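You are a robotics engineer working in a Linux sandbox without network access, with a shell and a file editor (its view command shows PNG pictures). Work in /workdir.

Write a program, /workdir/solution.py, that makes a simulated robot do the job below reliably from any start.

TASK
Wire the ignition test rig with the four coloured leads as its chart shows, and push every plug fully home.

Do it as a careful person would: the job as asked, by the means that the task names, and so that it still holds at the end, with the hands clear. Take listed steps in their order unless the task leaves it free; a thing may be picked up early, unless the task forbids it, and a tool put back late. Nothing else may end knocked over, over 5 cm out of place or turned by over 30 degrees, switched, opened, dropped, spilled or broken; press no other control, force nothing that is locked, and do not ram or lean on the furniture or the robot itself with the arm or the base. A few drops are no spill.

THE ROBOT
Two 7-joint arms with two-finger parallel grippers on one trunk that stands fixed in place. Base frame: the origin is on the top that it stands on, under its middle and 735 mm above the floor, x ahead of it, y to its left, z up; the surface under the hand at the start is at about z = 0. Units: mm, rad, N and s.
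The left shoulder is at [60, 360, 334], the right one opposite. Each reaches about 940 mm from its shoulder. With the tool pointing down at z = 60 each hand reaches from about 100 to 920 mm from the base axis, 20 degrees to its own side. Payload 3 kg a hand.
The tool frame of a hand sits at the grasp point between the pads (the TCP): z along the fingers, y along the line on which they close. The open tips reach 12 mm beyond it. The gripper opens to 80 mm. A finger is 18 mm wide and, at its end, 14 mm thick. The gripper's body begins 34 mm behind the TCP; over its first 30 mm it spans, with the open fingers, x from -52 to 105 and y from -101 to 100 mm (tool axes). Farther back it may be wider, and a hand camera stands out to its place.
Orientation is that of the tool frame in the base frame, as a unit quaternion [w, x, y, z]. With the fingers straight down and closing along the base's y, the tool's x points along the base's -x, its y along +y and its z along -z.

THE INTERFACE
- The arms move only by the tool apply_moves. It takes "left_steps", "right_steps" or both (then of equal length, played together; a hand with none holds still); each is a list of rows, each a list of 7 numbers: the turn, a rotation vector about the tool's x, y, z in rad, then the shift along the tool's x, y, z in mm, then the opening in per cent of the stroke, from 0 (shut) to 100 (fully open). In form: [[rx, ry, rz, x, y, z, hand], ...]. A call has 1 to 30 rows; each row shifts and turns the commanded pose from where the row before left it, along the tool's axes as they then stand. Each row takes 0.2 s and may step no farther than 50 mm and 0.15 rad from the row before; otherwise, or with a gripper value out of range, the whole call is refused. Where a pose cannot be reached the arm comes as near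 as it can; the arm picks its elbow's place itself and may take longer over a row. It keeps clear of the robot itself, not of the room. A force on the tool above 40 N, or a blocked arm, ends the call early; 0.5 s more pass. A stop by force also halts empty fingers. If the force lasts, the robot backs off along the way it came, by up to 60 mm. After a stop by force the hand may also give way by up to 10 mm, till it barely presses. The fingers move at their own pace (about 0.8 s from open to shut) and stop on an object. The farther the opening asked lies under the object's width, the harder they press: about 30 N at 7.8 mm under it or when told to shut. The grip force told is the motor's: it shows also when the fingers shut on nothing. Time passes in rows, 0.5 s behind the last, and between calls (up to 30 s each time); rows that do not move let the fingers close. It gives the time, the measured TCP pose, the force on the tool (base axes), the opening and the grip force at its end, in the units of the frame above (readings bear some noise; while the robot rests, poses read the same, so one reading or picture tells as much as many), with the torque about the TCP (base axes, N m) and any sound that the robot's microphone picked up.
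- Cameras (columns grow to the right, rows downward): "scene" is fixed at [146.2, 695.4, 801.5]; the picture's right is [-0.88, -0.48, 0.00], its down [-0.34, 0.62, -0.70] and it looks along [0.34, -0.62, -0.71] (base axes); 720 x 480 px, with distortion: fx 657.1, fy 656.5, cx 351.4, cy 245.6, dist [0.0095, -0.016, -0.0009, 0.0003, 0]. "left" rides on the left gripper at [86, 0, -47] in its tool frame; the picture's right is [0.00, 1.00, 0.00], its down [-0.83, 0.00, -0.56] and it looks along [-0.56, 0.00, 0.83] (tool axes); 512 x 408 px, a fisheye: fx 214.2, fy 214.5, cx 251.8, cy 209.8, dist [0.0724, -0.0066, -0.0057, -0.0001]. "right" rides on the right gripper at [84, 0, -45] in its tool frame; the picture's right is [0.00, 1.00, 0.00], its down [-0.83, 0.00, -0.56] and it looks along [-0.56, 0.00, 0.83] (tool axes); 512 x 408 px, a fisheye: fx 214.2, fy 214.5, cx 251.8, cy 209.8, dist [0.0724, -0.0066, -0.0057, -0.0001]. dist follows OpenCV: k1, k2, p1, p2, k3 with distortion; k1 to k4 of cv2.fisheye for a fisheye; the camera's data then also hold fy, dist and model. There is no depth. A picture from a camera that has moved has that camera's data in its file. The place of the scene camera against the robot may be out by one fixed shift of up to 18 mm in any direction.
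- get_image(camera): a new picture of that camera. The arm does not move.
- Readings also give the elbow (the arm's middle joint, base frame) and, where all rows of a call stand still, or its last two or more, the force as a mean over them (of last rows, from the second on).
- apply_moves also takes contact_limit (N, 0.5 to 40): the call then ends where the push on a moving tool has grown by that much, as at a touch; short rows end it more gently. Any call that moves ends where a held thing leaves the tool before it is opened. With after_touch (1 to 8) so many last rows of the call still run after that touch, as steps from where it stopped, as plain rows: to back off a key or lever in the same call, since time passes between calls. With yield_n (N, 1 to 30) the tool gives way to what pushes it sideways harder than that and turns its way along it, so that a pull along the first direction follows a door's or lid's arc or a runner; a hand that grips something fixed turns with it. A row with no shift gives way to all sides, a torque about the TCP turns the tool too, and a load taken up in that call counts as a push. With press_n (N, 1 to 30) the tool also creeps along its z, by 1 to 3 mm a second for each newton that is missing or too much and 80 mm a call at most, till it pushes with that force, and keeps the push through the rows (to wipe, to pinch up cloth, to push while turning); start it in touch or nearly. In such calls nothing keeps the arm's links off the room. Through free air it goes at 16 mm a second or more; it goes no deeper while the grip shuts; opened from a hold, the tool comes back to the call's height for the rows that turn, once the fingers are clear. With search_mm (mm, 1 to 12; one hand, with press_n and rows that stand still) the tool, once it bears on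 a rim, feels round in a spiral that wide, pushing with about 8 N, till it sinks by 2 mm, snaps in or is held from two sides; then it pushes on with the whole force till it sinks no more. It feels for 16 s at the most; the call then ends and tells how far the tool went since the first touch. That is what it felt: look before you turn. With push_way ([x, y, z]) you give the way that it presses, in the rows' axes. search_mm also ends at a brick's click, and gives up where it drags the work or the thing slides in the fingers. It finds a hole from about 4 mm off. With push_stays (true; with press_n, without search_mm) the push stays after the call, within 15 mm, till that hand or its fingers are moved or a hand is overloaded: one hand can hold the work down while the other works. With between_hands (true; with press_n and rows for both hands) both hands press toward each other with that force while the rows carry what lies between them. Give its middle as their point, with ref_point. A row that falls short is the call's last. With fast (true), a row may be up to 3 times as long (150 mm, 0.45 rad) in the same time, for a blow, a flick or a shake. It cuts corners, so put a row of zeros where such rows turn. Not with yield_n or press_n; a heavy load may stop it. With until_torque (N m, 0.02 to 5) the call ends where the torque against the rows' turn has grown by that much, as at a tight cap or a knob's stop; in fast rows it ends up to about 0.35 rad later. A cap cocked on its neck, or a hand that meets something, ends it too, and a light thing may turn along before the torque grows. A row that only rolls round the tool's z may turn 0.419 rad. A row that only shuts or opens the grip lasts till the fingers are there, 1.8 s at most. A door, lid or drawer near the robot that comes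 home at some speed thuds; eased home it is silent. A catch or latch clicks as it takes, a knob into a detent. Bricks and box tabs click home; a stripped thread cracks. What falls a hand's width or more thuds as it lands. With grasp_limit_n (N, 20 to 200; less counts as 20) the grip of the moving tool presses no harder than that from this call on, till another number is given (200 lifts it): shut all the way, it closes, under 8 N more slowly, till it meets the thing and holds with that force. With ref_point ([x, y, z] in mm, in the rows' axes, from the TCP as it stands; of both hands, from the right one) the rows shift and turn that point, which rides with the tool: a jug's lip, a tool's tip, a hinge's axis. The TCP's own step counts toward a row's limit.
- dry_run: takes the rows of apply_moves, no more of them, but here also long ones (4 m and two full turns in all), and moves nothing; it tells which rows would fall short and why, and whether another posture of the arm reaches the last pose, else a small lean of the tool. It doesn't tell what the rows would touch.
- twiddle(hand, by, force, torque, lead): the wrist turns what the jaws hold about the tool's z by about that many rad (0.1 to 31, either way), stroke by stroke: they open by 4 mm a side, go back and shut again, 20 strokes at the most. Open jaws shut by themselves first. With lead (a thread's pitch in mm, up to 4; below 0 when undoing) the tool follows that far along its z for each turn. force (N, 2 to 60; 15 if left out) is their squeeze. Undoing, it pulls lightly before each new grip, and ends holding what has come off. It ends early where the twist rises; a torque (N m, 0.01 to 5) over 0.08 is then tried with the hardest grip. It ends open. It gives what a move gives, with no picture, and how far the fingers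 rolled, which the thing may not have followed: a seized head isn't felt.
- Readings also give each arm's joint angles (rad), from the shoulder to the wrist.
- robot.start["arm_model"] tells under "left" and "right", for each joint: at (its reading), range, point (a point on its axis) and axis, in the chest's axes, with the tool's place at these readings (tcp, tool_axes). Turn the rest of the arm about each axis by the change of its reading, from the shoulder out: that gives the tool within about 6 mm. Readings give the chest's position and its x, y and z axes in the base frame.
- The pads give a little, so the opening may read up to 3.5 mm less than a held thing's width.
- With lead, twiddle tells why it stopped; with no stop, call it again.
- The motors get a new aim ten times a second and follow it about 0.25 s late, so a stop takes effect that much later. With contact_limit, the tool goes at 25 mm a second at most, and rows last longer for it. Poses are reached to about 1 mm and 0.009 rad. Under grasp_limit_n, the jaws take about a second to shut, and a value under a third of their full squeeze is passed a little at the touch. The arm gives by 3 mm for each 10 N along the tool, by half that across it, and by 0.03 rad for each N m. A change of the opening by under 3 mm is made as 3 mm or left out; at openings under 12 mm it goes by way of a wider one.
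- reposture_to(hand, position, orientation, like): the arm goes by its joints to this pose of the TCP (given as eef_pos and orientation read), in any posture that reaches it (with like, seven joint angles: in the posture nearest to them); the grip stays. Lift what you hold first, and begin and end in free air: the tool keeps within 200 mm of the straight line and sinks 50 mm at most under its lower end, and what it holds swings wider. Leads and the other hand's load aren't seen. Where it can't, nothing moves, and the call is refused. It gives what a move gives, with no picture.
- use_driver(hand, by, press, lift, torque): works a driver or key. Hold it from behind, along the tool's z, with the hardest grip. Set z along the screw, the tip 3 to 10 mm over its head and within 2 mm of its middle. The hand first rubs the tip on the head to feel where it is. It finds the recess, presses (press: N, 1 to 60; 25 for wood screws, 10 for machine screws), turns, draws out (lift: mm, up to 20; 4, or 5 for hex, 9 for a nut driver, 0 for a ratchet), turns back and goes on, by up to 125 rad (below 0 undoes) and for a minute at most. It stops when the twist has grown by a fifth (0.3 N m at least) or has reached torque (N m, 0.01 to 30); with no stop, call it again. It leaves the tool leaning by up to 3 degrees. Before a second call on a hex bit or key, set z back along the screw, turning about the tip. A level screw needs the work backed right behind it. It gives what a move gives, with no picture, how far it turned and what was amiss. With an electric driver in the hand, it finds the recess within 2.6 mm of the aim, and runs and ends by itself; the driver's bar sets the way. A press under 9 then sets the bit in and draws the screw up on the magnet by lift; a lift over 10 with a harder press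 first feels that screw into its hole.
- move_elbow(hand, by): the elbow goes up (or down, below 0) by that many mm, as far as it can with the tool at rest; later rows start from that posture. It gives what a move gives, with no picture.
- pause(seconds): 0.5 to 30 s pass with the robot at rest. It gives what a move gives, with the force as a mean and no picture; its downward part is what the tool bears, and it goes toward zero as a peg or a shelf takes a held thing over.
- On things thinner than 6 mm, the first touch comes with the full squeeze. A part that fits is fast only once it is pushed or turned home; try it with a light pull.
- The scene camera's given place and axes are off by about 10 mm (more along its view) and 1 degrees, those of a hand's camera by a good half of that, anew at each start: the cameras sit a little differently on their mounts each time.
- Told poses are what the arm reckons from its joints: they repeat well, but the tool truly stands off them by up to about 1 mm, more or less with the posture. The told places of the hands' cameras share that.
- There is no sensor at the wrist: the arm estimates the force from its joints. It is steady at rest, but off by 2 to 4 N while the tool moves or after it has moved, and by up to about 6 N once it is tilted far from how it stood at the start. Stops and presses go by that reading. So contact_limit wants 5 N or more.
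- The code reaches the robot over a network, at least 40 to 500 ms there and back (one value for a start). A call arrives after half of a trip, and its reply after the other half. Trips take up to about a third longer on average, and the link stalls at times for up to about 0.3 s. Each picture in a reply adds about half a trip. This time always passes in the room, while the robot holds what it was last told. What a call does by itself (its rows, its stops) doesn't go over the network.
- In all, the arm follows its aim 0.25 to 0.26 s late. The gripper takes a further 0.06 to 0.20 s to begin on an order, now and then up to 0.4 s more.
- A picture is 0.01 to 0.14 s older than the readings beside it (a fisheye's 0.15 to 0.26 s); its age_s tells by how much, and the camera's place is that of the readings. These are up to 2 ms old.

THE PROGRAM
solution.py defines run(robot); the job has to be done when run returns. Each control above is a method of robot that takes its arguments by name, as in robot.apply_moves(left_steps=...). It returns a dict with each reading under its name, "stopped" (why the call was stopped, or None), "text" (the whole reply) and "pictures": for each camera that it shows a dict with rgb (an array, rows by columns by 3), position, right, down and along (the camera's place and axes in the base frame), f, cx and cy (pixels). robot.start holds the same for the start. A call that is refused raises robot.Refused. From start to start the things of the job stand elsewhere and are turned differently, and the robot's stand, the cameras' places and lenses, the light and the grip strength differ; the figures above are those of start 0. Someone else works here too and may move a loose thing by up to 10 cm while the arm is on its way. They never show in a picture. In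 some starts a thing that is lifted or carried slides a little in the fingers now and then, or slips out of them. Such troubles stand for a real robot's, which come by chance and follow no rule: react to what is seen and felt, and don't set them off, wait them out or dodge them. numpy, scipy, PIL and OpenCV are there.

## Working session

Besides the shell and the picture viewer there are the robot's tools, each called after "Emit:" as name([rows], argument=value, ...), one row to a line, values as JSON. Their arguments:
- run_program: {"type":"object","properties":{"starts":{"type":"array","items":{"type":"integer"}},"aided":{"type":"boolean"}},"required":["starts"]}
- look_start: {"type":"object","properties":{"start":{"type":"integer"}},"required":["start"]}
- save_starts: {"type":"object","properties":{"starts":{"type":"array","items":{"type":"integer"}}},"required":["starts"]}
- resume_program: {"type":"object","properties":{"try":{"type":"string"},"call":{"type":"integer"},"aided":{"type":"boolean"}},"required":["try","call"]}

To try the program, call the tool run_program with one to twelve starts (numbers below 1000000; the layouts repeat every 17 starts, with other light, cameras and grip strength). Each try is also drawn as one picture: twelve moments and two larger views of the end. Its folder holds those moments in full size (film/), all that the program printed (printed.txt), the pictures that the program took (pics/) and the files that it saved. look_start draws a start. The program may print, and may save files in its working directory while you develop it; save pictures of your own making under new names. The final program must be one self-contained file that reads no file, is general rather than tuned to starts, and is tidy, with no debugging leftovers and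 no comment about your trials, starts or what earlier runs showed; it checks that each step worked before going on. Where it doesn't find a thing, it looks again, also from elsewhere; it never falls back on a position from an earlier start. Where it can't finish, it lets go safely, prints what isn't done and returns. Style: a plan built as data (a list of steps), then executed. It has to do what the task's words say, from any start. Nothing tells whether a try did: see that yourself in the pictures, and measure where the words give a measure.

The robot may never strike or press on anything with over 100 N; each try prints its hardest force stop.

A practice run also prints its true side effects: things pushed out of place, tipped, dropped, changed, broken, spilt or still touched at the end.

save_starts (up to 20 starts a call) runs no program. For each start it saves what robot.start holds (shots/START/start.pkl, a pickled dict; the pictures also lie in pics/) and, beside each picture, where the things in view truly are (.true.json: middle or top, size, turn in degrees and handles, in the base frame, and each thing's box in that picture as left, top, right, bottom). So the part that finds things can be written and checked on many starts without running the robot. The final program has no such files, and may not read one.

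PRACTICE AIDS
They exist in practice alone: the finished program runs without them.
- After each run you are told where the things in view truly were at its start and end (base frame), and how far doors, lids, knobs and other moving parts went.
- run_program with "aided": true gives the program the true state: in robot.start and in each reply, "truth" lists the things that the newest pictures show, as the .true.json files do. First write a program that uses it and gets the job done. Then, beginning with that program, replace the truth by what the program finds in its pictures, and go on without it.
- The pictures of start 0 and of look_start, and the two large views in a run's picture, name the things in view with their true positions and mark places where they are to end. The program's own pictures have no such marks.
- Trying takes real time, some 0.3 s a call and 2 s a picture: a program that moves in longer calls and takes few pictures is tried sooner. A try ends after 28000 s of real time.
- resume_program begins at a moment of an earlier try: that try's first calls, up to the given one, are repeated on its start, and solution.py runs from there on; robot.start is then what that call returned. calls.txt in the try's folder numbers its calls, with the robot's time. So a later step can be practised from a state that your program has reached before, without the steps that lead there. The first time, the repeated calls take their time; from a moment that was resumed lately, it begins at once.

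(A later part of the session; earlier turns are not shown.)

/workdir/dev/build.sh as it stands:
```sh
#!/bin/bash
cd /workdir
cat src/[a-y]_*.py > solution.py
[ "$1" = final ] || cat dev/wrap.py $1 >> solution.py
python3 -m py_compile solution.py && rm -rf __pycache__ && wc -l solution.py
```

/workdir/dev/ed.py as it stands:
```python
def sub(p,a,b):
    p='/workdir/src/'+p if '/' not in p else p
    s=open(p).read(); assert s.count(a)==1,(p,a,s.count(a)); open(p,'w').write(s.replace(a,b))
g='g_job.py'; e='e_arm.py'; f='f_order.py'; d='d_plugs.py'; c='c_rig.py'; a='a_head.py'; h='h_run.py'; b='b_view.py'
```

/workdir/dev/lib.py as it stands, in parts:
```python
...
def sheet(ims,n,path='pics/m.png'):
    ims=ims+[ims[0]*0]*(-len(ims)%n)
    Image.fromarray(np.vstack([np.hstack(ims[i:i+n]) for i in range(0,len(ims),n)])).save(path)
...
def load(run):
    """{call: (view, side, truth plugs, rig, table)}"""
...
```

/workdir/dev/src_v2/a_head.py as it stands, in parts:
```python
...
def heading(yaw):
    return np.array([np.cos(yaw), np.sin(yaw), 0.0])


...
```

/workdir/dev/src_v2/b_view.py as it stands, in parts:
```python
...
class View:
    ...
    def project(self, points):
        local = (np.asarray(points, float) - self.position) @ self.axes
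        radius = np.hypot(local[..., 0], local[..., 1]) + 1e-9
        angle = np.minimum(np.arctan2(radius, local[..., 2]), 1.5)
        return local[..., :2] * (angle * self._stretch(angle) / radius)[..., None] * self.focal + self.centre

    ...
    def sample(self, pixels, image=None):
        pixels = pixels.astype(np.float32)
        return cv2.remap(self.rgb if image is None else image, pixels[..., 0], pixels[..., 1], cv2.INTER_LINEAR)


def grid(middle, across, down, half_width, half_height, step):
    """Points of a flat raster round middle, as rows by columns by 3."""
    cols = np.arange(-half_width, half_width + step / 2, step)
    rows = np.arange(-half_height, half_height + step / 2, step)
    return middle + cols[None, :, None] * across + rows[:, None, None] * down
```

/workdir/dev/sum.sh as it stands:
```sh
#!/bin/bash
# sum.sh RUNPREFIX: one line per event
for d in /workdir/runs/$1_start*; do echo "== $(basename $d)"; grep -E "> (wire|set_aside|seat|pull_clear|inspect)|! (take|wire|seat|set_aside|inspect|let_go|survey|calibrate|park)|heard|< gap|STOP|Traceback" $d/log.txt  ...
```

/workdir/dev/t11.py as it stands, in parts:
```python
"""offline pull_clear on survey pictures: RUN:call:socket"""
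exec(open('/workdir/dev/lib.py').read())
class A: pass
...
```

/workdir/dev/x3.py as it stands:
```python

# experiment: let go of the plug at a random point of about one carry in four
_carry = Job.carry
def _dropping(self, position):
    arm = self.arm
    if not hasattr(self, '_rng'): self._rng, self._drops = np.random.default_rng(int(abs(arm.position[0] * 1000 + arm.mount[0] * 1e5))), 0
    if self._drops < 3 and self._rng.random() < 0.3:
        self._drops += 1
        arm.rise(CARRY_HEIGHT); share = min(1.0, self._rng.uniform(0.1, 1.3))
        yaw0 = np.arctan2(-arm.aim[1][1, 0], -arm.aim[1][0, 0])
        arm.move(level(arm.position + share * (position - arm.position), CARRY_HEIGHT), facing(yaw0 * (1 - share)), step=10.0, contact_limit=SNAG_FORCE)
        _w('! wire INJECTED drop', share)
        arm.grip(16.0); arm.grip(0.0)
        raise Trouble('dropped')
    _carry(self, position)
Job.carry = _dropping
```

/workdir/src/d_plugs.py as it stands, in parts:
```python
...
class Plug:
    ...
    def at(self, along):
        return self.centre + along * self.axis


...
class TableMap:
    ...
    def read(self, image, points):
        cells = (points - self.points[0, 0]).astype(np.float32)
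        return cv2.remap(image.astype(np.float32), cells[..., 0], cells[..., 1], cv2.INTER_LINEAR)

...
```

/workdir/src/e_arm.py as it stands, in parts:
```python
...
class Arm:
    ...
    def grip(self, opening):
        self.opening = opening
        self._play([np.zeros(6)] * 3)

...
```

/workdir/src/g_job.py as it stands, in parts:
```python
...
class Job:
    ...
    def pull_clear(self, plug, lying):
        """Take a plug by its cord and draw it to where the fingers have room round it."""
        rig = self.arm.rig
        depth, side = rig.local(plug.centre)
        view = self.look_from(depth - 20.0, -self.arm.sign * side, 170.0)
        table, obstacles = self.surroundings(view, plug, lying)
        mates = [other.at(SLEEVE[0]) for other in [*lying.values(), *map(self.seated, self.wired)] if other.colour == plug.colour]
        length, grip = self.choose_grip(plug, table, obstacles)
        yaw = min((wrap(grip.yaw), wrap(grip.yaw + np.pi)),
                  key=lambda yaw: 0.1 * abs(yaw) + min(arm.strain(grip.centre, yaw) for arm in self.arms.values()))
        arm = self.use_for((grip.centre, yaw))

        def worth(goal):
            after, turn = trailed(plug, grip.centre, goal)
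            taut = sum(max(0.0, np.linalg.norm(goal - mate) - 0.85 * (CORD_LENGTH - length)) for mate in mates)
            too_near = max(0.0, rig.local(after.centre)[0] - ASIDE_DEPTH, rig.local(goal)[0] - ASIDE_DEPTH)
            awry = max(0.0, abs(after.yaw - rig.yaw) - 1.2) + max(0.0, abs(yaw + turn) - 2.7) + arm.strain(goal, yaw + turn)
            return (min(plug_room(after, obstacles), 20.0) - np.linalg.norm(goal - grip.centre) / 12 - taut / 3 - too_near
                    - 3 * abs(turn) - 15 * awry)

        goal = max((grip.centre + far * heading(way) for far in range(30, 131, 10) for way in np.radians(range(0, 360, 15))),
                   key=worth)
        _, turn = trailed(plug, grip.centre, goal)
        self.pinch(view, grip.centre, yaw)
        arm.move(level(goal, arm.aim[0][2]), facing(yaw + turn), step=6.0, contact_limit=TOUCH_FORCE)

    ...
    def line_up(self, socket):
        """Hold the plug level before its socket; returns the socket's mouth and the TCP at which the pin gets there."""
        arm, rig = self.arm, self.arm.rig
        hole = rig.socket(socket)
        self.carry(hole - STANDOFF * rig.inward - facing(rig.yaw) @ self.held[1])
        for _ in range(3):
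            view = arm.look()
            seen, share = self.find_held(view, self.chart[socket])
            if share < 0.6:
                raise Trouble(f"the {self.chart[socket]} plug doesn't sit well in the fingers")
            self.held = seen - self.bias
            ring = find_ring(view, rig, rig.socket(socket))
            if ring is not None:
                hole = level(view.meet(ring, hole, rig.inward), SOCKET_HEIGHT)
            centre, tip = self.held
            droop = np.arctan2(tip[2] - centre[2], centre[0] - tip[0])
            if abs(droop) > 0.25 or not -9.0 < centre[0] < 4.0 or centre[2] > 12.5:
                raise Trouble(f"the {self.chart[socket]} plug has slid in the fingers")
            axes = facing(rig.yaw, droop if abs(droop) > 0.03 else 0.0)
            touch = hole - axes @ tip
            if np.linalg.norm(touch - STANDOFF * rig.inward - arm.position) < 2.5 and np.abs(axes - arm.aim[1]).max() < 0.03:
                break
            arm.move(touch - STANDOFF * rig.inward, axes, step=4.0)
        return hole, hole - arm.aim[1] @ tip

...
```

```bash
cd /workdir; grep -A9 "> pinch" runs/019_start8/log.txt | grep -E "close_on|apply" | cut -c1-110 | head -8; grep -E -A4 "> close_on.* 30.00" runs/019_start8/log.txt | cut -c1-110; dev/build.sh dev/x3.py
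```

```text
[11 982s]      apply r (314.70, -52.70, 110.80) F (-1.00, 0.10, -1.30) w 15.80 j [ 0.6  0.   0.2  2.7 -0.   0.
[12 984s]      apply r (314.20, -53.50, 64.50) F (-0.80, 1.10, -0.70) w 15.80 j [ 0.7  0.2  0.2  2.7 -0.2  0.2
[12 984s] > close_on [314.18 -52.89   5.97] 0.49 13.70
[13 987s]      apply r (315.10, -52.70, 23.30) F (0.60, 0.60, -0.80) w 15.80 j [ 0.7  0.4  0.1  2.7 -0.2  0.1 
[14 989s]      apply r (314.80, -52.50, 13.70) F (0.20, 0.80, -1.80) w 15.80 j [ 0.8  0.4  0.1  2.7 -0.3  0.1 
[15 991s]      apply r (314.80, -52.50, 13.70) F (0.20, 0.80, -1.80) w 0.00 j [ 0.8  0.4  0.1  2.7 -0.3  0.1  
[16 992s]      apply r (314.70, -52.60, 17.50) F (-0.20, 0.90, -1.90) w 0.00 j [ 0.7  0.4  0.1  2.7 -0.3  0.1 
[17 994s]      apply r (314.60, -52.60, 17.90) F (-0.90, 1.40, -1.40) w 16.10 j [ 0.7  0.4  0.1  2.7 -0.3  0.1
[19 998s] > close_on [310.05 -49.05  30.  ] 0.49 30.00
[20 1001s]      apply r (310.90, -49.10, 39.50) F (0.10, 0.90, -1.60) w 16.10 j [ 0.7  0.3  0.1  2.7 -0.2  0.2
[21 1003s]      apply r (310.60, -48.80, 30.90) F (0.00, -0.30, -0.10) w 16.10 j [ 0.7  0.3  0.1  2.7 -0.2  0.
[22 1004s]      apply r (310.50, -48.70, 29.90) F (0.20, -0.20, -0.30) w 16.10 j [ 0.7  0.3  0.1  2.7 -0.2  0.
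[23 1006s]      apply r (310.50, -48.70, 29.90) F (0.20, -0.10, -0.30) w 0.00 j [ 0.7  0.3  0.1  2.7 -0.2  0.1
1292 solution.py
```

Emit:
run_program(starts=[25,42,59,76,28,45,62,19,36,23,31,27], aided=true)

```text
start 25: the program ran to its end; ended at 1871 s after 769 calls; force stops 0; side effects: none; picture: runs/021_start25/film.png
truly, at the start (base frame, mm): yellow patch lead middle [263.0, 305.0, 3.0]; yellow plug middle [361.0, 278.0, 6.0], turned -126.0 degrees; yellow plug middle [319.0, 220.0, 6.0], turned -126.0 degrees; red patch lead middle [276.0, 105.0, 3.0]; red plug middle [371.0, 143.0, 6.0], turned -89.0 degrees; red plug middle [371.0, 71.0, 6.0], turned -89.0 degrees; blue patch lead middle [239.0, -70.0, 3.0]; blue plug middle [312.0, 1.0, 6.0], turned -66.0 degrees; blue plug middle [340.0, -66.0, 6.0], turned -66.0 degrees; green patch lead middle [258.0, -133.0, 4.0]; green plug middle [359.0, -130.0, 6.0], turned -108.0 degrees; green plug middle [336.0, -198.0, 6.0], turned -109.0 degrees
truly, at the end (base frame, mm): yellow patch lead middle [311.0, 228.0, 14.0]; yellow plug middle [404.0, 275.0, 30.0], turned -90.0 degrees; yellow plug middle [404.0, 182.0, 30.0], turned -90.0 degrees; red patch lead middle [322.0, 91.0, 18.0]; red plug middle [404.0, 140.0, 30.0], turned -90.0 degrees; red plug middle [404.0, 2.0, 30.0], turned -91.0 degrees; blue patch lead middle [320.0, 40.0, 14.0]; blue plug middle [404.0, 98.0, 30.0], turned -90.0 degrees; blue plug middle [404.0, -40.0, 30.0], turned -89.0 degrees; green patch lead middle [323.0, -104.0, 16.0]; green plug middle [404.0, -82.0, 30.0], turned -91.0 degrees; green plug middle [404.0, -185.0, 30.0], turned -90.0 degrees
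wire: dropped
wire: dropped
wire: dropped
wire: the leads don't lie as planned
wire: the leads don't lie as planned
wire: the leads don't lie as planned
wire: the green plug has slid in the fingers
wire: the blue plug had to be pulled clear
wire: the blue plug had to be pulled clear
wire: the leads don't lie as planned
wire: the green plug has slid in the fingers
wire: the left hand was stopped in row 5 (left hand): the force on the tool changed by as much as was asked; the commanded pose now lies on the row's line, as far along as the tool got
wire: the blue plug had to be pulled clear
wire: the green plug has slid in the fingers
wire: the blue plug had to be pulled clear
wire: the left hand was stopped in row 17 (left hand): the force on the tool changed by as much as was asked; the commanded pose now lies on the row's line, as far along as the tool got
wire: the green plug has slid in the fingers
wire: something lies under the fingers
wire: the blue plug had to be pulled clear
wire: the leads don't lie as planned
wire: the blue plug had to be pulled clear
all plugs are home

start 42: the program ran to its end; ended at 842 s after 472 calls; force stops 0; side effects: none; picture: runs/021_start42/film.png
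truly, at the start (base frame, mm): yellow patch lead middle [263.0, 305.0, 3.0]; yellow plug middle [361.0, 278.0, 6.0], turned -126.0 degrees; yellow plug middle [319.0, 220.0, 6.0], turned -126.0 degrees; red patch lead middle [276.0, 105.0, 3.0]; red plug middle [371.0, 143.0, 6.0], turned -89.0 degrees; red plug middle [371.0, 71.0, 6.0], turned -89.0 degrees; blue patch lead middle [239.0, -70.0, 3.0]; blue plug middle [312.0, 1.0, 6.0], turned -66.0 degrees; blue plug middle [340.0, -66.0, 6.0], turned -66.0 degrees; green patch lead middle [258.0, -133.0, 4.0]; green plug middle [359.0, -130.0, 6.0], turned -108.0 degrees; green plug middle [336.0, -198.0, 6.0], turned -109.0 degrees
truly, at the end (base frame, mm): yellow patch lead middle [311.0, 229.0, 15.0]; yellow plug middle [404.0, 275.0, 30.0], turned -90.0 degrees; yellow plug middle [404.0, 182.0, 30.0], turned -90.0 degrees; red patch lead middle [313.0, 72.0, 14.0]; red plug middle [404.0, 140.0, 30.0], turned -90.0 degrees; red plug middle [404.0, 2.0, 30.0], turned -90.0 degrees; blue patch lead middle [315.0, 27.0, 14.0]; blue plug middle [404.0, 98.0, 30.0], turned -90.0 degrees; blue plug middle [404.0, -40.0, 30.0], turned -90.0 degrees; green patch lead middle [311.0, -134.0, 15.0]; green plug middle [404.0, -82.0, 30.0], turned -89.0 degrees; green plug middle [404.0, -185.0, 30.0], turned -90.0 degrees
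wire: dropped
wire: dropped
wire: the leads don't lie as planned
wire: the leads don't lie as planned
wire: the left hand was stopped in row 3 (left hand): the force on the tool changed by as much as was asked; the commanded pose now lies on the row's line, as far along as the tool got
wire: the green plug had to be pulled clear
wire: the leads don't lie as planned
wire: the green plug had to be pulled clear
all plugs are home

start 59: the program ran to its end; ended at 861 s after 422 calls; force stops 0; side effects: none; picture: runs/021_start59/film.png
truly, at the start (base frame, mm): yellow patch lead middle [264.0, 305.0, 3.0]; yellow plug middle [361.0, 278.0, 6.0], turned -126.0 degrees; yellow plug middle [319.0, 220.0, 6.0], turned -126.0 degrees; red patch lead middle [276.0, 105.0, 3.0]; red plug middle [371.0, 143.0, 6.0], turned -89.0 degrees; red plug middle [371.0, 71.0, 6.0], turned -89.0 degrees; blue patch lead middle [239.0, -70.0, 3.0]; blue plug middle [312.0, 1.0, 6.0], turned -66.0 degrees; blue plug middle [340.0, -66.0, 6.0], turned -66.0 degrees; green patch lead middle [258.0, -133.0, 4.0]; green plug middle [359.0, -130.0, 6.0], turned -108.0 degrees; green plug middle [336.0, -198.0, 6.0], turned -109.0 degrees
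truly, at the end (base frame, mm): yellow patch lead middle [311.0, 228.0, 14.0]; yellow plug middle [404.0, 275.0, 30.0], turned -90.0 degrees; yellow plug middle [404.0, 182.0, 30.0], turned -90.0 degrees; red patch lead middle [313.0, 72.0, 14.0]; red plug middle [404.0, 140.0, 30.0], turned -90.0 degrees; red plug middle [404.0, 2.0, 30.0], turned -90.0 degrees; blue patch lead middle [313.0, 28.0, 15.0]; blue plug middle [404.0, 98.0, 30.0], turned -90.0 degrees; blue plug middle [404.0, -40.0, 30.0], turned -90.0 degrees; green patch lead middle [312.0, -122.0, 16.0]; green plug middle [404.0, -82.0, 30.0], turned -89.0 degrees; green plug middle [404.0, -185.0, 30.0], turned -90.0 degrees
wire: the leads don't lie as planned
wire: the leads don't lie as planned
wire: the leads don't lie as planned
wire: the green plug had to be pulled clear
wire: the green plug had to be pulled clear
all plugs are home

start 76: the program ran to its end; ended at 1045 s after 461 calls; force stops 0; side effects: none; picture: runs/021_start76/film.png
truly, at the start (base frame, mm): yellow patch lead middle [263.0, 305.0, 3.0]; yellow plug middle [361.0, 278.0, 6.0], turned -126.0 degrees; yellow plug middle [319.0, 220.0, 6.0], turned -126.0 degrees; red patch lead middle [276.0, 105.0, 3.0]; red plug middle [371.0, 143.0, 6.0], turned -89.0 degrees; red plug middle [371.0, 71.0, 6.0], turned -89.0 degrees; blue patch lead middle [239.0, -70.0, 3.0]; blue plug middle [312.0, 1.0, 6.0], turned -66.0 degrees; blue plug middle [340.0, -66.0, 6.0], turned -66.0 degrees; green patch lead middle [258.0, -133.0, 4.0]; green plug middle [359.0, -130.0, 6.0], turned -108.0 degrees; green plug middle [336.0, -198.0, 6.0], turned -109.0 degrees
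truly, at the end (base frame, mm): yellow patch lead middle [311.0, 229.0, 15.0]; yellow plug middle [404.0, 275.0, 30.0], turned -90.0 degrees; yellow plug middle [404.0, 182.0, 30.0], turned -90.0 degrees; red patch lead middle [328.0, 89.0, 15.0]; red plug middle [404.0, 140.0, 30.0], turned -90.0 degrees; red plug middle [404.0, 2.0, 30.0], turned -90.0 degrees; blue patch lead middle [317.0, 40.0, 14.0]; blue plug middle [404.0, 98.0, 30.0], turned -90.0 degrees; blue plug middle [404.0, -40.0, 29.0], turned -89.0 degrees; green patch lead middle [313.0, -126.0, 14.0]; green plug middle [404.0, -82.0, 30.0], turned -90.0 degrees; green plug middle [404.0, -185.0, 30.0], turned -90.0 degrees
wire: dropped
wire: the leads don't lie as planned
wire: the leads don't lie as planned
wire: dropped
wire: the blue plug had to be pulled clear
wire: the leads don't lie as planned
wire: the leads don't lie as planned
wire: the blue plug had to be pulled clear
all plugs are home

start 28: the program ran to its end; ended at 810 s after 441 calls; force stops 0; side effects: none; picture: runs/021_start28/film.png
truly, at the start (base frame, mm): yellow patch lead middle [220.0, 166.0, 3.0]; yellow plug middle [318.0, 195.0, 6.0], turned -94.0 degrees; yellow plug middle [312.0, 124.0, 6.0], turned -94.0 degrees; red patch lead middle [269.0, 44.0, 3.0]; red plug middle [367.0, 70.0, 6.0], turned -96.0 degrees; red plug middle [359.0, -2.0, 6.0], turned -96.0 degrees; blue patch lead middle [270.0, -113.0, 4.0]; blue plug middle [371.0, -113.0, 6.0], turned -110.0 degrees; blue plug middle [346.0, -180.0, 6.0], turned -110.0 degrees; green patch lead middle [198.0, -138.0, 3.0]; green plug middle [300.0, -136.0, 6.0], turned -110.0 degrees; green plug middle [276.0, -204.0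, 6.0], turned -110.0 degrees
truly, at the end (base frame, mm): yellow patch lead middle [311.0, 129.0, 14.0]; yellow plug middle [404.0, 175.0, 30.0], turned -91.0 degrees; yellow plug middle [404.0, 82.0, 30.0], turned -90.0 degrees; red patch lead middle [313.0, -28.0, 14.0]; red plug middle [404.0, 40.0, 30.0], turned -90.0 degrees; red plug middle [404.0, -98.0, 30.0], turned -89.0 degrees; blue patch lead middle [313.0, -72.0, 16.0]; blue plug middle [404.0, -2.0, 30.0], turned -90.0 degrees; blue plug middle [404.0, -140.0, 30.0], turned -90.0 degrees; green patch lead middle [311.0, -233.0, 15.0]; green plug middle [404.0, -182.0, 30.0], turned -90.0 degrees; green plug middle [404.0, -285.0, 30.0], turned -90.0 degrees
set_aside: dropped
set_aside: dropped
wire: dropped
all plugs are home

start 45: the program ran to its end; ended at 806 s after 448 calls; force stops 0; side effects: none; picture: runs/021_start45/film.png
truly, at the start (base frame, mm): yellow patch lead middle [220.0, 166.0, 3.0]; yellow plug middle [318.0, 195.0, 6.0], turned -94.0 degrees; yellow plug middle [312.0, 124.0, 6.0], turned -94.0 degrees; red patch lead middle [269.0, 44.0, 3.0]; red plug middle [367.0, 70.0, 6.0], turned -96.0 degrees; red plug middle [359.0, -2.0, 6.0], turned -96.0 degrees; blue patch lead middle [270.0, -113.0, 4.0]; blue plug middle [371.0, -113.0, 6.0], turned -110.0 degrees; blue plug middle [346.0, -180.0, 6.0], turned -110.0 degrees; green patch lead middle [198.0, -138.0, 3.0]; green plug middle [300.0, -136.0, 6.0], turned -110.0 degrees; green plug middle [276.0, -204.0, 6.0], turned -110.0 degrees
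truly, at the end (base frame, mm): yellow patch lead middle [311.0, 129.0, 14.0]; yellow plug middle [404.0, 175.0, 30.0], turned -91.0 degrees; yellow plug middle [404.0, 82.0, 30.0], turned -90.0 degrees; red patch lead middle [313.0, -28.0, 14.0]; red plug middle [404.0, 40.0, 30.0], turned -90.0 degrees; red plug middle [404.0, -98.0, 30.0], turned -89.0 degrees; blue patch lead middle [313.0, -72.0, 16.0]; blue plug middle [404.0, -2.0, 30.0], turned -90.0 degrees; blue plug middle [404.0, -140.0, 30.0], turned -90.0 degrees; green patch lead middle [311.0, -234.0, 15.0]; green plug middle [404.0, -182.0, 30.0], turned -89.0 degrees; green plug middle [404.0, -285.0, 30.0], turned -90.0 degrees
set_aside: dropped
wire: dropped
wire: dropped
set_aside: the leads don't lie as planned
wire: the green plug had to be pulled clear
all plugs are home

start 62: the program ran to its end; ended at 864 s after 447 calls; force stops 0; side effects: none; picture: runs/021_start62/film.png
truly, at the start (base frame, mm): yellow patch lead middle [220.0, 166.0, 3.0]; yellow plug middle [318.0, 195.0, 6.0], turned -94.0 degrees; yellow plug middle [312.0, 124.0, 6.0], turned -94.0 degrees; red patch lead middle [269.0, 44.0, 3.0]; red plug middle [367.0, 70.0, 6.0], turned -96.0 degrees; red plug middle [359.0, -2.0, 6.0], turned -96.0 degrees; blue patch lead middle [270.0, -113.0, 4.0]; blue plug middle [371.0, -113.0, 6.0], turned -110.0 degrees; blue plug middle [346.0, -180.0, 6.0], turned -110.0 degrees; green patch lead middle [198.0, -138.0, 3.0]; green plug middle [300.0, -136.0, 6.0], turned -110.0 degrees; green plug middle [276.0, -204.0, 6.0], turned -110.0 degrees
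truly, at the end (base frame, mm): yellow patch lead middle [311.0, 128.0, 14.0]; yellow plug middle [404.0, 175.0, 30.0], turned -90.0 degrees; yellow plug middle [404.0, 82.0, 30.0], turned -90.0 degrees; red patch lead middle [313.0, -29.0, 14.0]; red plug middle [404.0, 40.0, 30.0], turned -90.0 degrees; red plug middle [404.0, -98.0, 30.0], turned -89.0 degrees; blue patch lead middle [321.0, -95.0, 20.0]; blue plug middle [404.0, -2.0, 30.0], turned -90.0 degrees; blue plug middle [404.0, -140.0, 30.0], turned -90.0 degrees; green patch lead middle [314.0, -221.0, 15.0]; green plug middle [404.0, -182.0, 30.0], turned -90.0 degrees; green plug middle [404.0, -285.0, 30.0], turned -90.0 degrees
set_aside: dropped
wire: the blue plug has slid in the fingers
set_aside: the leads don't lie as planned
wire: the leads don't lie as planned
wire: dropped
all plugs are home

start 19: the program ran to its end; ended at 828 s after 426 calls; force stops 0; side effects: none; picture: runs/021_start19/film.png
truly, at the start (base frame, mm): yellow patch lead middle [242.0, 296.0, 3.0]; yellow plug middle [341.0, 278.0, 6.0], turned -122.0 degrees; yellow plug middle [304.0, 216.0, 6.0], turned -121.0 degrees; red patch lead middle [253.0, 167.0, 3.0]; red plug middle [353.0, 151.0, 6.0], turned -120.0 degrees; red plug middle [318.0, 88.0, 6.0], turned -120.0 degrees; blue patch lead middle [268.0, -105.0, 3.0]; blue plug middle [367.0, -84.0, 6.0], turned -99.0 degrees; blue plug middle [356.0, -155.0, 6.0], turned -98.0 degrees; green patch lead middle [232.0, -143.0, 4.0]; green plug middle [331.0, -119.0, 6.0], turned -96.0 degrees; green plug middle [322.0, -191.0, 6.0], turned -97.0 degrees
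truly, at the end (base frame, mm): yellow patch lead middle [311.0, 229.0, 14.0]; yellow plug middle [404.0, 275.0, 30.0], turned -91.0 degrees; yellow plug middle [404.0, 182.0, 30.0], turned -90.0 degrees; red patch lead middle [313.0, 71.0, 14.0]; red plug middle [404.0, 140.0, 30.0], turned -90.0 degrees; red plug middle [404.0, 2.0, 30.0], turned -90.0 degrees; blue patch lead middle [314.0, 26.0, 15.0]; blue plug middle [404.0, 98.0, 30.0], turned -90.0 degrees; blue plug middle [404.0, -40.0, 30.0], turned -89.0 degrees; green patch lead middle [311.0, -134.0, 15.0]; green plug middle [404.0, -82.0, 30.0], turned -90.0 degrees; green plug middle [404.0, -185.0, 30.0], turned -90.0 degrees
wire: the leads don't lie as planned
wire: the leads don't lie as planned
wire: the leads don't lie as planned
wire: the leads don't lie as planned
wire: the green plug had to be pulled clear
wire: dropped
all plugs are home

start 36: the program ran to its end; ended at 971 s after 463 calls; force stops 0; side effects: none; picture: runs/021_start36/film.png
truly, at the start (base frame, mm): yellow patch lead middle [242.0, 297.0, 3.0]; yellow plug middle [341.0, 278.0, 6.0], turned -121.0 degrees; yellow plug middle [304.0, 216.0, 6.0], turned -121.0 degrees; red patch lead middle [253.0, 167.0, 3.0]; red plug middle [353.0, 151.0, 6.0], turned -120.0 degrees; red plug middle [318.0, 88.0, 6.0], turned -120.0 degrees; blue patch lead middle [268.0, -105.0, 3.0]; blue plug middle [367.0, -84.0, 6.0], turned -99.0 degrees; blue plug middle [356.0, -155.0, 6.0], turned -98.0 degrees; green patch lead middle [232.0, -143.0, 4.0]; green plug middle [331.0, -119.0, 6.0], turned -96.0 degrees; green plug middle [322.0, -191.0, 6.0], turned -97.0 degrees
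truly, at the end (base frame, mm): yellow patch lead middle [311.0, 228.0, 14.0]; yellow plug middle [404.0, 275.0, 30.0], turned -90.0 degrees; yellow plug middle [404.0, 182.0, 30.0], turned -90.0 degrees; red patch lead middle [313.0, 71.0, 14.0]; red plug middle [404.0, 140.0, 30.0], turned -90.0 degrees; red plug middle [404.0, 2.0, 30.0], turned -90.0 degrees; blue patch lead middle [313.0, 26.0, 15.0]; blue plug middle [404.0, 98.0, 30.0], turned -90.0 degrees; blue plug middle [404.0, -40.0, 30.0], turned -89.0 degrees; green patch lead middle [311.0, -134.0, 15.0]; green plug middle [404.0, -82.0, 30.0], turned -89.0 degrees; green plug middle [404.0, -185.0, 30.0], turned -90.0 degrees
wire: dropped
wire: dropped
wire: dropped
wire: the leads don't lie as planned
wire: the leads don't lie as planned
wire: the leads don't lie as planned
wire: the leads don't lie as planned
wire: the green plug had to be pulled clear
all plugs are home

start 23: the program ran to its end; ended at 930 s after 443 calls; force stops 0; side effects: none; picture: runs/021_start23/film.png
truly, at the start (base frame, mm): yellow patch lead middle [203.0, 219.0, 3.0]; yellow plug middle [297.0, 258.0, 6.0], turned -88.0 degrees; yellow plug middle [299.0, 186.0, 6.0], turned -88.0 degrees; red patch lead middle [180.0, 124.0, 3.0]; red plug middle [281.0, 138.0, 6.0], turned -103.0 degrees; red plug middle [264.0, 68.0, 6.0], turned -103.0 degrees; blue patch lead middle [205.0, -88.0, 3.0]; blue plug middle [271.0, -11.0, 6.0], turned -61.0 degrees; blue plug middle [306.0, -75.0, 6.0], turned -61.0 degrees; green patch lead middle [201.0, -202.0, 3.0]; green plug middle [284.0, -144.0, 6.0], turned -76.0 degrees; green plug middle [301.0, -214.0, 6.0], turned -76.0 degrees
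truly, at the end (base frame, mm): yellow patch lead middle [261.0, 229.0, 14.0]; yellow plug middle [354.0, 275.0, 30.0], turned -90.0 degrees; yellow plug middle [354.0, 182.0, 30.0], turned -91.0 degrees; red patch lead middle [263.0, 72.0, 14.0]; red plug middle [354.0, 140.0, 30.0], turned -90.0 degrees; red plug middle [354.0, 2.0, 30.0], turned -91.0 degrees; blue patch lead middle [263.0, 29.0, 16.0]; blue plug middle [354.0, 98.0, 30.0], turned -90.0 degrees; blue plug middle [354.0, -40.0, 30.0], turned -90.0 degrees; green patch lead middle [261.0, -133.0, 15.0]; green plug middle [354.0, -82.0, 30.0], turned -90.0 degrees; green plug middle [354.0, -185.0, 30.0], turned -90.0 degrees
wire: dropped
wire: dropped
wire: dropped
all plugs are home

start 31: the program ran to its end; ended at 674 s after 374 calls; force stops 0; side effects: none; picture: runs/021_start31/film.png
truly, at the start (base frame, mm): yellow patch lead middle [214.0, 277.0, 3.0]; yellow plug middle [313.0, 255.0, 6.0], turned -123.0 degrees; yellow plug middle [273.0, 195.0, 6.0], turned -123.0 degrees; red patch lead middle [214.0, 128.0, 3.0]; red plug middle [315.0, 137.0, 6.0], turned -106.0 degrees; red plug middle [296.0, 68.0, 6.0], turned -106.0 degrees; blue patch lead middle [214.0, 4.0, 3.0]; blue plug middle [315.0, 7.0, 6.0], turned -109.0 degrees; blue plug middle [292.0, -61.0, 6.0], turned -109.0 degrees; green patch lead middle [215.0, -220.0, 3.0]; green plug middle [311.0, -186.0, 6.0], turned -91.0 degrees; green plug middle [310.0, -258.0, 6.0], turned -91.0 degrees
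truly, at the end (base frame, mm): yellow patch lead middle [261.0, 179.0, 14.0]; yellow plug middle [354.0, 225.0, 30.0], turned -91.0 degrees; yellow plug middle [354.0, 132.0, 30.0], turned -90.0 degrees; red patch lead middle [263.0, 22.0, 15.0]; red plug middle [354.0, 90.0, 30.0], turned -90.0 degrees; red plug middle [354.0, -48.0, 30.0], turned -90.0 degrees; blue patch lead middle [264.0, -22.0, 14.0]; blue plug middle [354.0, 48.0, 30.0], turned -90.0 degrees; blue plug middle [354.0, -90.0, 30.0], turned -90.0 degrees; green patch lead middle [261.0, -184.0, 15.0]; green plug middle [354.0, -132.0, 30.0], turned -90.0 degrees; green plug middle [354.0, -235.0, 30.0], turned -90.0 degrees
all plugs are home

start 27: the program ran to its end; ended at 787 s after 445 calls; force stops 0; side effects: none; picture: runs/021_start27/film.png
truly, at the start (base frame, mm): yellow patch lead middle [246.0, 294.0, 3.0]; yellow plug middle [348.0, 294.0, 6.0], turned -111.0 degrees; yellow plug middle [322.0, 227.0, 6.0], turned -111.0 degrees; red patch lead middle [230.0, 172.0, 3.0]; red plug middle [332.0, 167.0, 6.0], turned -113.0 degrees; red plug middle [303.0, 101.0, 6.0], turned -113.0 degrees; blue patch lead middle [263.0, -11.0, 3.0]; blue plug middle [367.0, 3.0, 6.0], turned -94.0 degrees; blue plug middle [346.0, -48.0, 6.0], turned -93.0 degrees; green patch lead middle [244.0, -125.0, 3.0]; green plug middle [346.0, -129.0, 6.0], turned -111.0 degrees; green plug middle [319.0, -193.0, 6.0], turned -112.0 degrees
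truly, at the end (base frame, mm): yellow patch lead middle [311.0, 229.0, 14.0]; yellow plug middle [404.0, 275.0, 30.0], turned -91.0 degrees; yellow plug middle [404.0, 182.0, 30.0], turned -90.0 degrees; red patch lead middle [313.0, 71.0, 15.0]; red plug middle [404.0, 140.0, 30.0], turned -90.0 degrees; red plug middle [404.0, 2.0, 30.0], turned -90.0 degrees; blue patch lead middle [314.0, 28.0, 14.0]; blue plug middle [404.0, 98.0, 30.0], turned -90.0 degrees; blue plug middle [404.0, -40.0, 30.0], turned -90.0 degrees; green patch lead middle [311.0, -134.0, 15.0]; green plug middle [404.0, -82.0, 30.0], turned -90.0 degrees; green plug middle [404.0, -185.0, 30.0], turned -90.0 degrees
wire: dropped
wire: dropped
wire: dropped
all plugs are home
```

```bash
cd /workdir; grep -B4 "! line_up.*slid" runs/021_start25/log.txt runs/021_start62/log.txt | grep -E "< find_held|! line" | cut -d- -f2- | cut -c1-130; dev/sum.sh 021 | grep -A1 start25 | tail -1 | sed -E 's/ ! take[^;]*;//g; s/(stopped in row)[^;]*;/\1;/g; s/<[a-z] \[[^;]*;/;/g' | cut -c1-2200; python3 - <<'E'
exec(open('/workdir/dev/lib.py').read())
D=load('021_start25'); ims=[]
ks=[n for n in sorted(D) if D[n][0].position[2]>260 and n>300]
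for n in ks[:20]:
    v,side,tr,g,tab=D[n]
    pts=grid(g.at(-100,-70,6),-g.left,-g.inward,190,120,1.25); im=np.clip(v.sample(v.project(pts))*1.5,0,255).astype(np.uint8)
    cv2.putText(im,str(n),(3,185),0,.5,(255,255,0)); ims.append(im)
sheet(ims,5)
E
```

```text
[383 907s] < find_held ([[  6.54  -0.96   2.29] [-21.38  -1.28  10.09]], 0.98)
runs/021_start25/log.txt:[383 907s] ! line_up the green plug has slid in the fingers
[475 1143s] < find_held ([[  5.07  -0.93   2.53] [-22.14  -1.12  12.55]], 0.94)
runs/021_start25/log.txt:[475 1143s] ! line_up the green plug has slid in the fingers
[529 1281s] < find_held ([[  5.8   -0.94   2.35] [-21.62  -0.96  11.79]], 1.00)
runs/021_start25/log.txt:[529 1281s] ! line_up the green plug has slid in the fingers
[598 1458s] < find_held ([[  6.31  -1.08   2.  ] [-20.85  -1.7   12.13]], 0.98)
runs/021_start25/log.txt:[598 1458s] ! line_up the green plug has slid in the fingers
[184 366s] < find_held ([[ -4.03  -0.2   11.31] [-32.99  -0.16   9.93]], 0.89)
runs/021_start62/log.txt:[184 366s] ! line_up the blue plug has slid in the fingers
32 > wire 2; 44 ! wire INJECTED drop 1.00; 46 ! wire dropped; 50 > wire 2; 61 ! wire INJECTED drop 0.35; 63 ! wire dropped; 67 > wire 2; 79 ! wire INJECTED drop 0.10; 81 ! wire dropped; 85 > wire 2; 107 snap; 119 > wire 1; 145 snap; 159 > wire 0; 185 snap; 199 > set_aside 4 ; 218 > wire 3; 242 snap; 255 > wire 4; 258 258 ! wire the leads don't lie as planned; 258 > wire 4; 293 snap; 299 > wire 7; 327 snap; 340 > wire 5; 343 343 ! wire the leads don't lie as planned; 343 > set_aside 6 ; 360 > wire 5; 365 365 ! wire the leads don't lie as planned; 365 > wire 6; 383 ! wire the green plug has slid in the fingers; 385 STOP stopped in row; 392 > wire 5; 394 > pull_clear ; 403 403 ! wire the blue plug had to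 be pulled clear; 418 > wire 5; 420 > pull_clear ; 430 430 ! wire the blue plug had to be pulled clear; 437 > set_aside 6 ; 454 > wire 5; 459 459 ! wire the leads don't lie as planned; 459 > wire 6; 475 ! wire the green plug has slid in the fingers; 477 STOP stopped in row; 484 > wire 5; 490 STOP stopped in row; 490 490 ! wire the left hand was stopped in row; 497 > wire 5; 499 > pull_clear ; 508 508 ! wire the blue plug had to be pulled clear; 515 > wire 6; 529 ! wire the green plug has slid in the fingers; 531 STOP stopped in row; 538 > wire 5; 540 > pull_clear ; 549 549 ! wire the blue plug had to be pulled clear; 564 > wire 6; 566 > pull_clear ; 576 STOP stopped in row; 576 576 ! wire the left hand was stopped in row; 583 > wire 6; 598 ! wire the green plug has slid in the fingers; 600 STOP stopped in row; 613 > wire 5; 620 STOP stopped in row; 621 621 ! wire something lies under the fingers; 628 > wire 5; 630 > pull_clear ; 639 639 ! wire the blue plug had to be pulled clear; 646 > wire 6; 674 snap; 687 > wire 5; 692 692 ! wire the leads don't lie as planned; 692 > wire 5; 694 > pull_clear ; 704 704 ! wire the blue plug had to be pulled clear; 710 > wire 5; 750 snap; 755 > inspect; 758 g 0.31; 758 g 0.38; 760 g -0.92; 760 g 0.14; 762 g -0.75; 762 g 0.31; 766 g 0.22; 766 g 0.07; 
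```

View /workdir/pics/m.png

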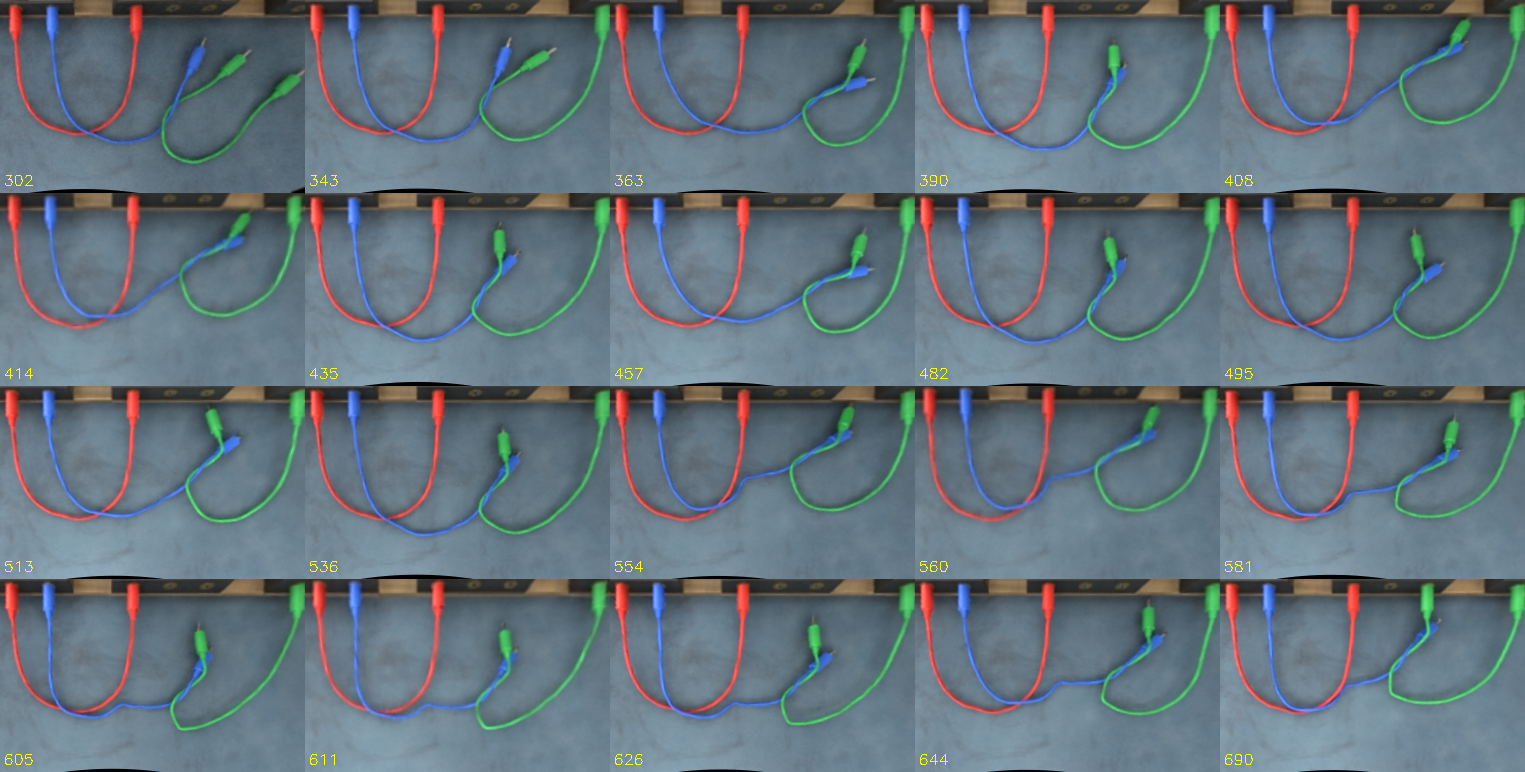

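```bash
cd /workdir; for n in 383 475 529 598; do grep -E "^\[$((n-1)) .*apply" runs/021_start25/log.txt | cut -c1-80; grep -E "^\[$n .*picture" runs/021_start25/log.txt | grep -oE "g\[3[^ ]*|b\[3[^ ]*" | tr '\n' ' '; echo; done; grep -E "^\[37[0-9] .*(apply|held)" runs/021_start25/log.txt | cut -c1-120 | tail -7; python3 dev/show.py "021_start25:379,380,383,475,529" "(156,120,356,320)" 1.5
```

```text
[382 907s]      apply l (366.40, -82.70, 36.20) F (-2.40, 0.90, 0.70) w 11.10 j 
b[344,-87,9]-34/73 g[369,-83,31]0/90 
[474 1143s]      apply l (363.60, -83.10, 34.80) F (-1.80, -0.40, 1.90) w 11.50 
b[342,-87,11]-38/69 g[367,-83,31]1/87 
[528 1281s]      apply l (362.10, -82.80, 38.20) F (-0.80, -0.80, 1.50) w 11.50 
b[339,-85,14]-41/59 g[363,-83,33]1/74 
[597 1458s]      apply l (365.40, -81.90, 34.50) F (-1.00, -1.00, 1.60) w 11.10 
b[336,-88,11]-47/68 g[368,-82,30]0/86 
[375 890s] < find_held ([[  5.75  -1.32   2.03] [-22.53  -1.3    8.45]], 1.00)
[375 890s] held [[ -1.49  -0.     7.  ] [-30.49   0.17   6.99]] [[ 2.5  0.  -2.1] [ 2.5  0.   0.1]]
[376 895s]      apply l (362.30, -143.30, 64.60) F (1.30, -0.30, 1.20) w 11.10 j [ 0.6  0.6  0.4  2.  -0.5  0.6  0.8] e 
[377 898s]      apply l (362.70, -84.30, 65.30) F (-0.80, -0.30, -0.10) w 11.10 j [ 0.6  0.5  0.4  2.2 -0.4  0.5  1.2] e
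[378 901s]      apply l (362.00, -83.60, 38.00) F (-2.30, -0.90, 1.30) w 11.10 j [ 0.6  0.5  0.3  2.2 -0.4  0.4  1.3] e 
[379 901s] > find_held View green
[379 901s] < find_held ([[  5.09  -0.61   2.57] [-23.12  -0.16   9.26]], 0.95)
['25:379', '25:383', '25:475', '25:529']
```

View /workdir/pics/m.png

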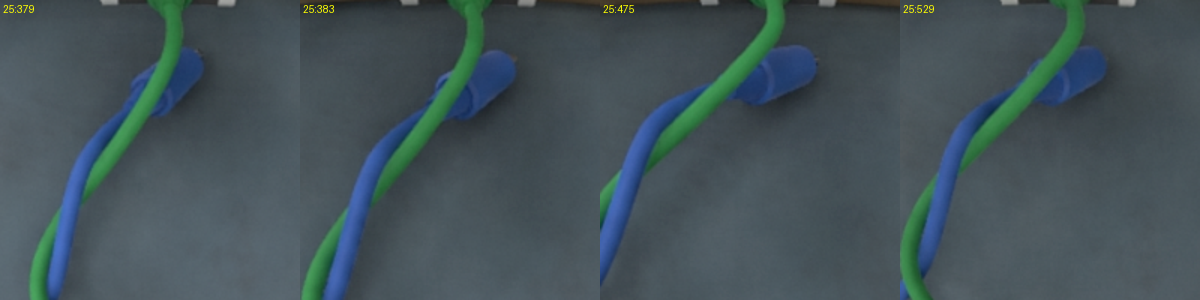

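```bash
cd /workdir; python3 - <<'E'
exec(open('/workdir/dev/ed.py').read())
sub(g,'''if abs(droop) > 0.25 or not -9.0 < centre[0] < 4.0 or centre[2] > 12.5:''','''if not (-0.25 < droop < 0.4 and -9.0 < centre[0] < 6.5 and centre[2] < 12.5):''')
sub(g,'''        goal = max((grip.centre + far * heading(way) for far in range(30, 131, 10) for way in np.radians(range(0, 360, 15))),
                   key=worth)
''','''        goal = max((grip.centre - far * heading(grip.yaw + aside)
                    for far in range(30, 131, 10) for aside in np.linspace(-1.0, 1.0, 9)), key=worth)
''')
E
dev/build.sh
```

```text
1276 solution.py
```

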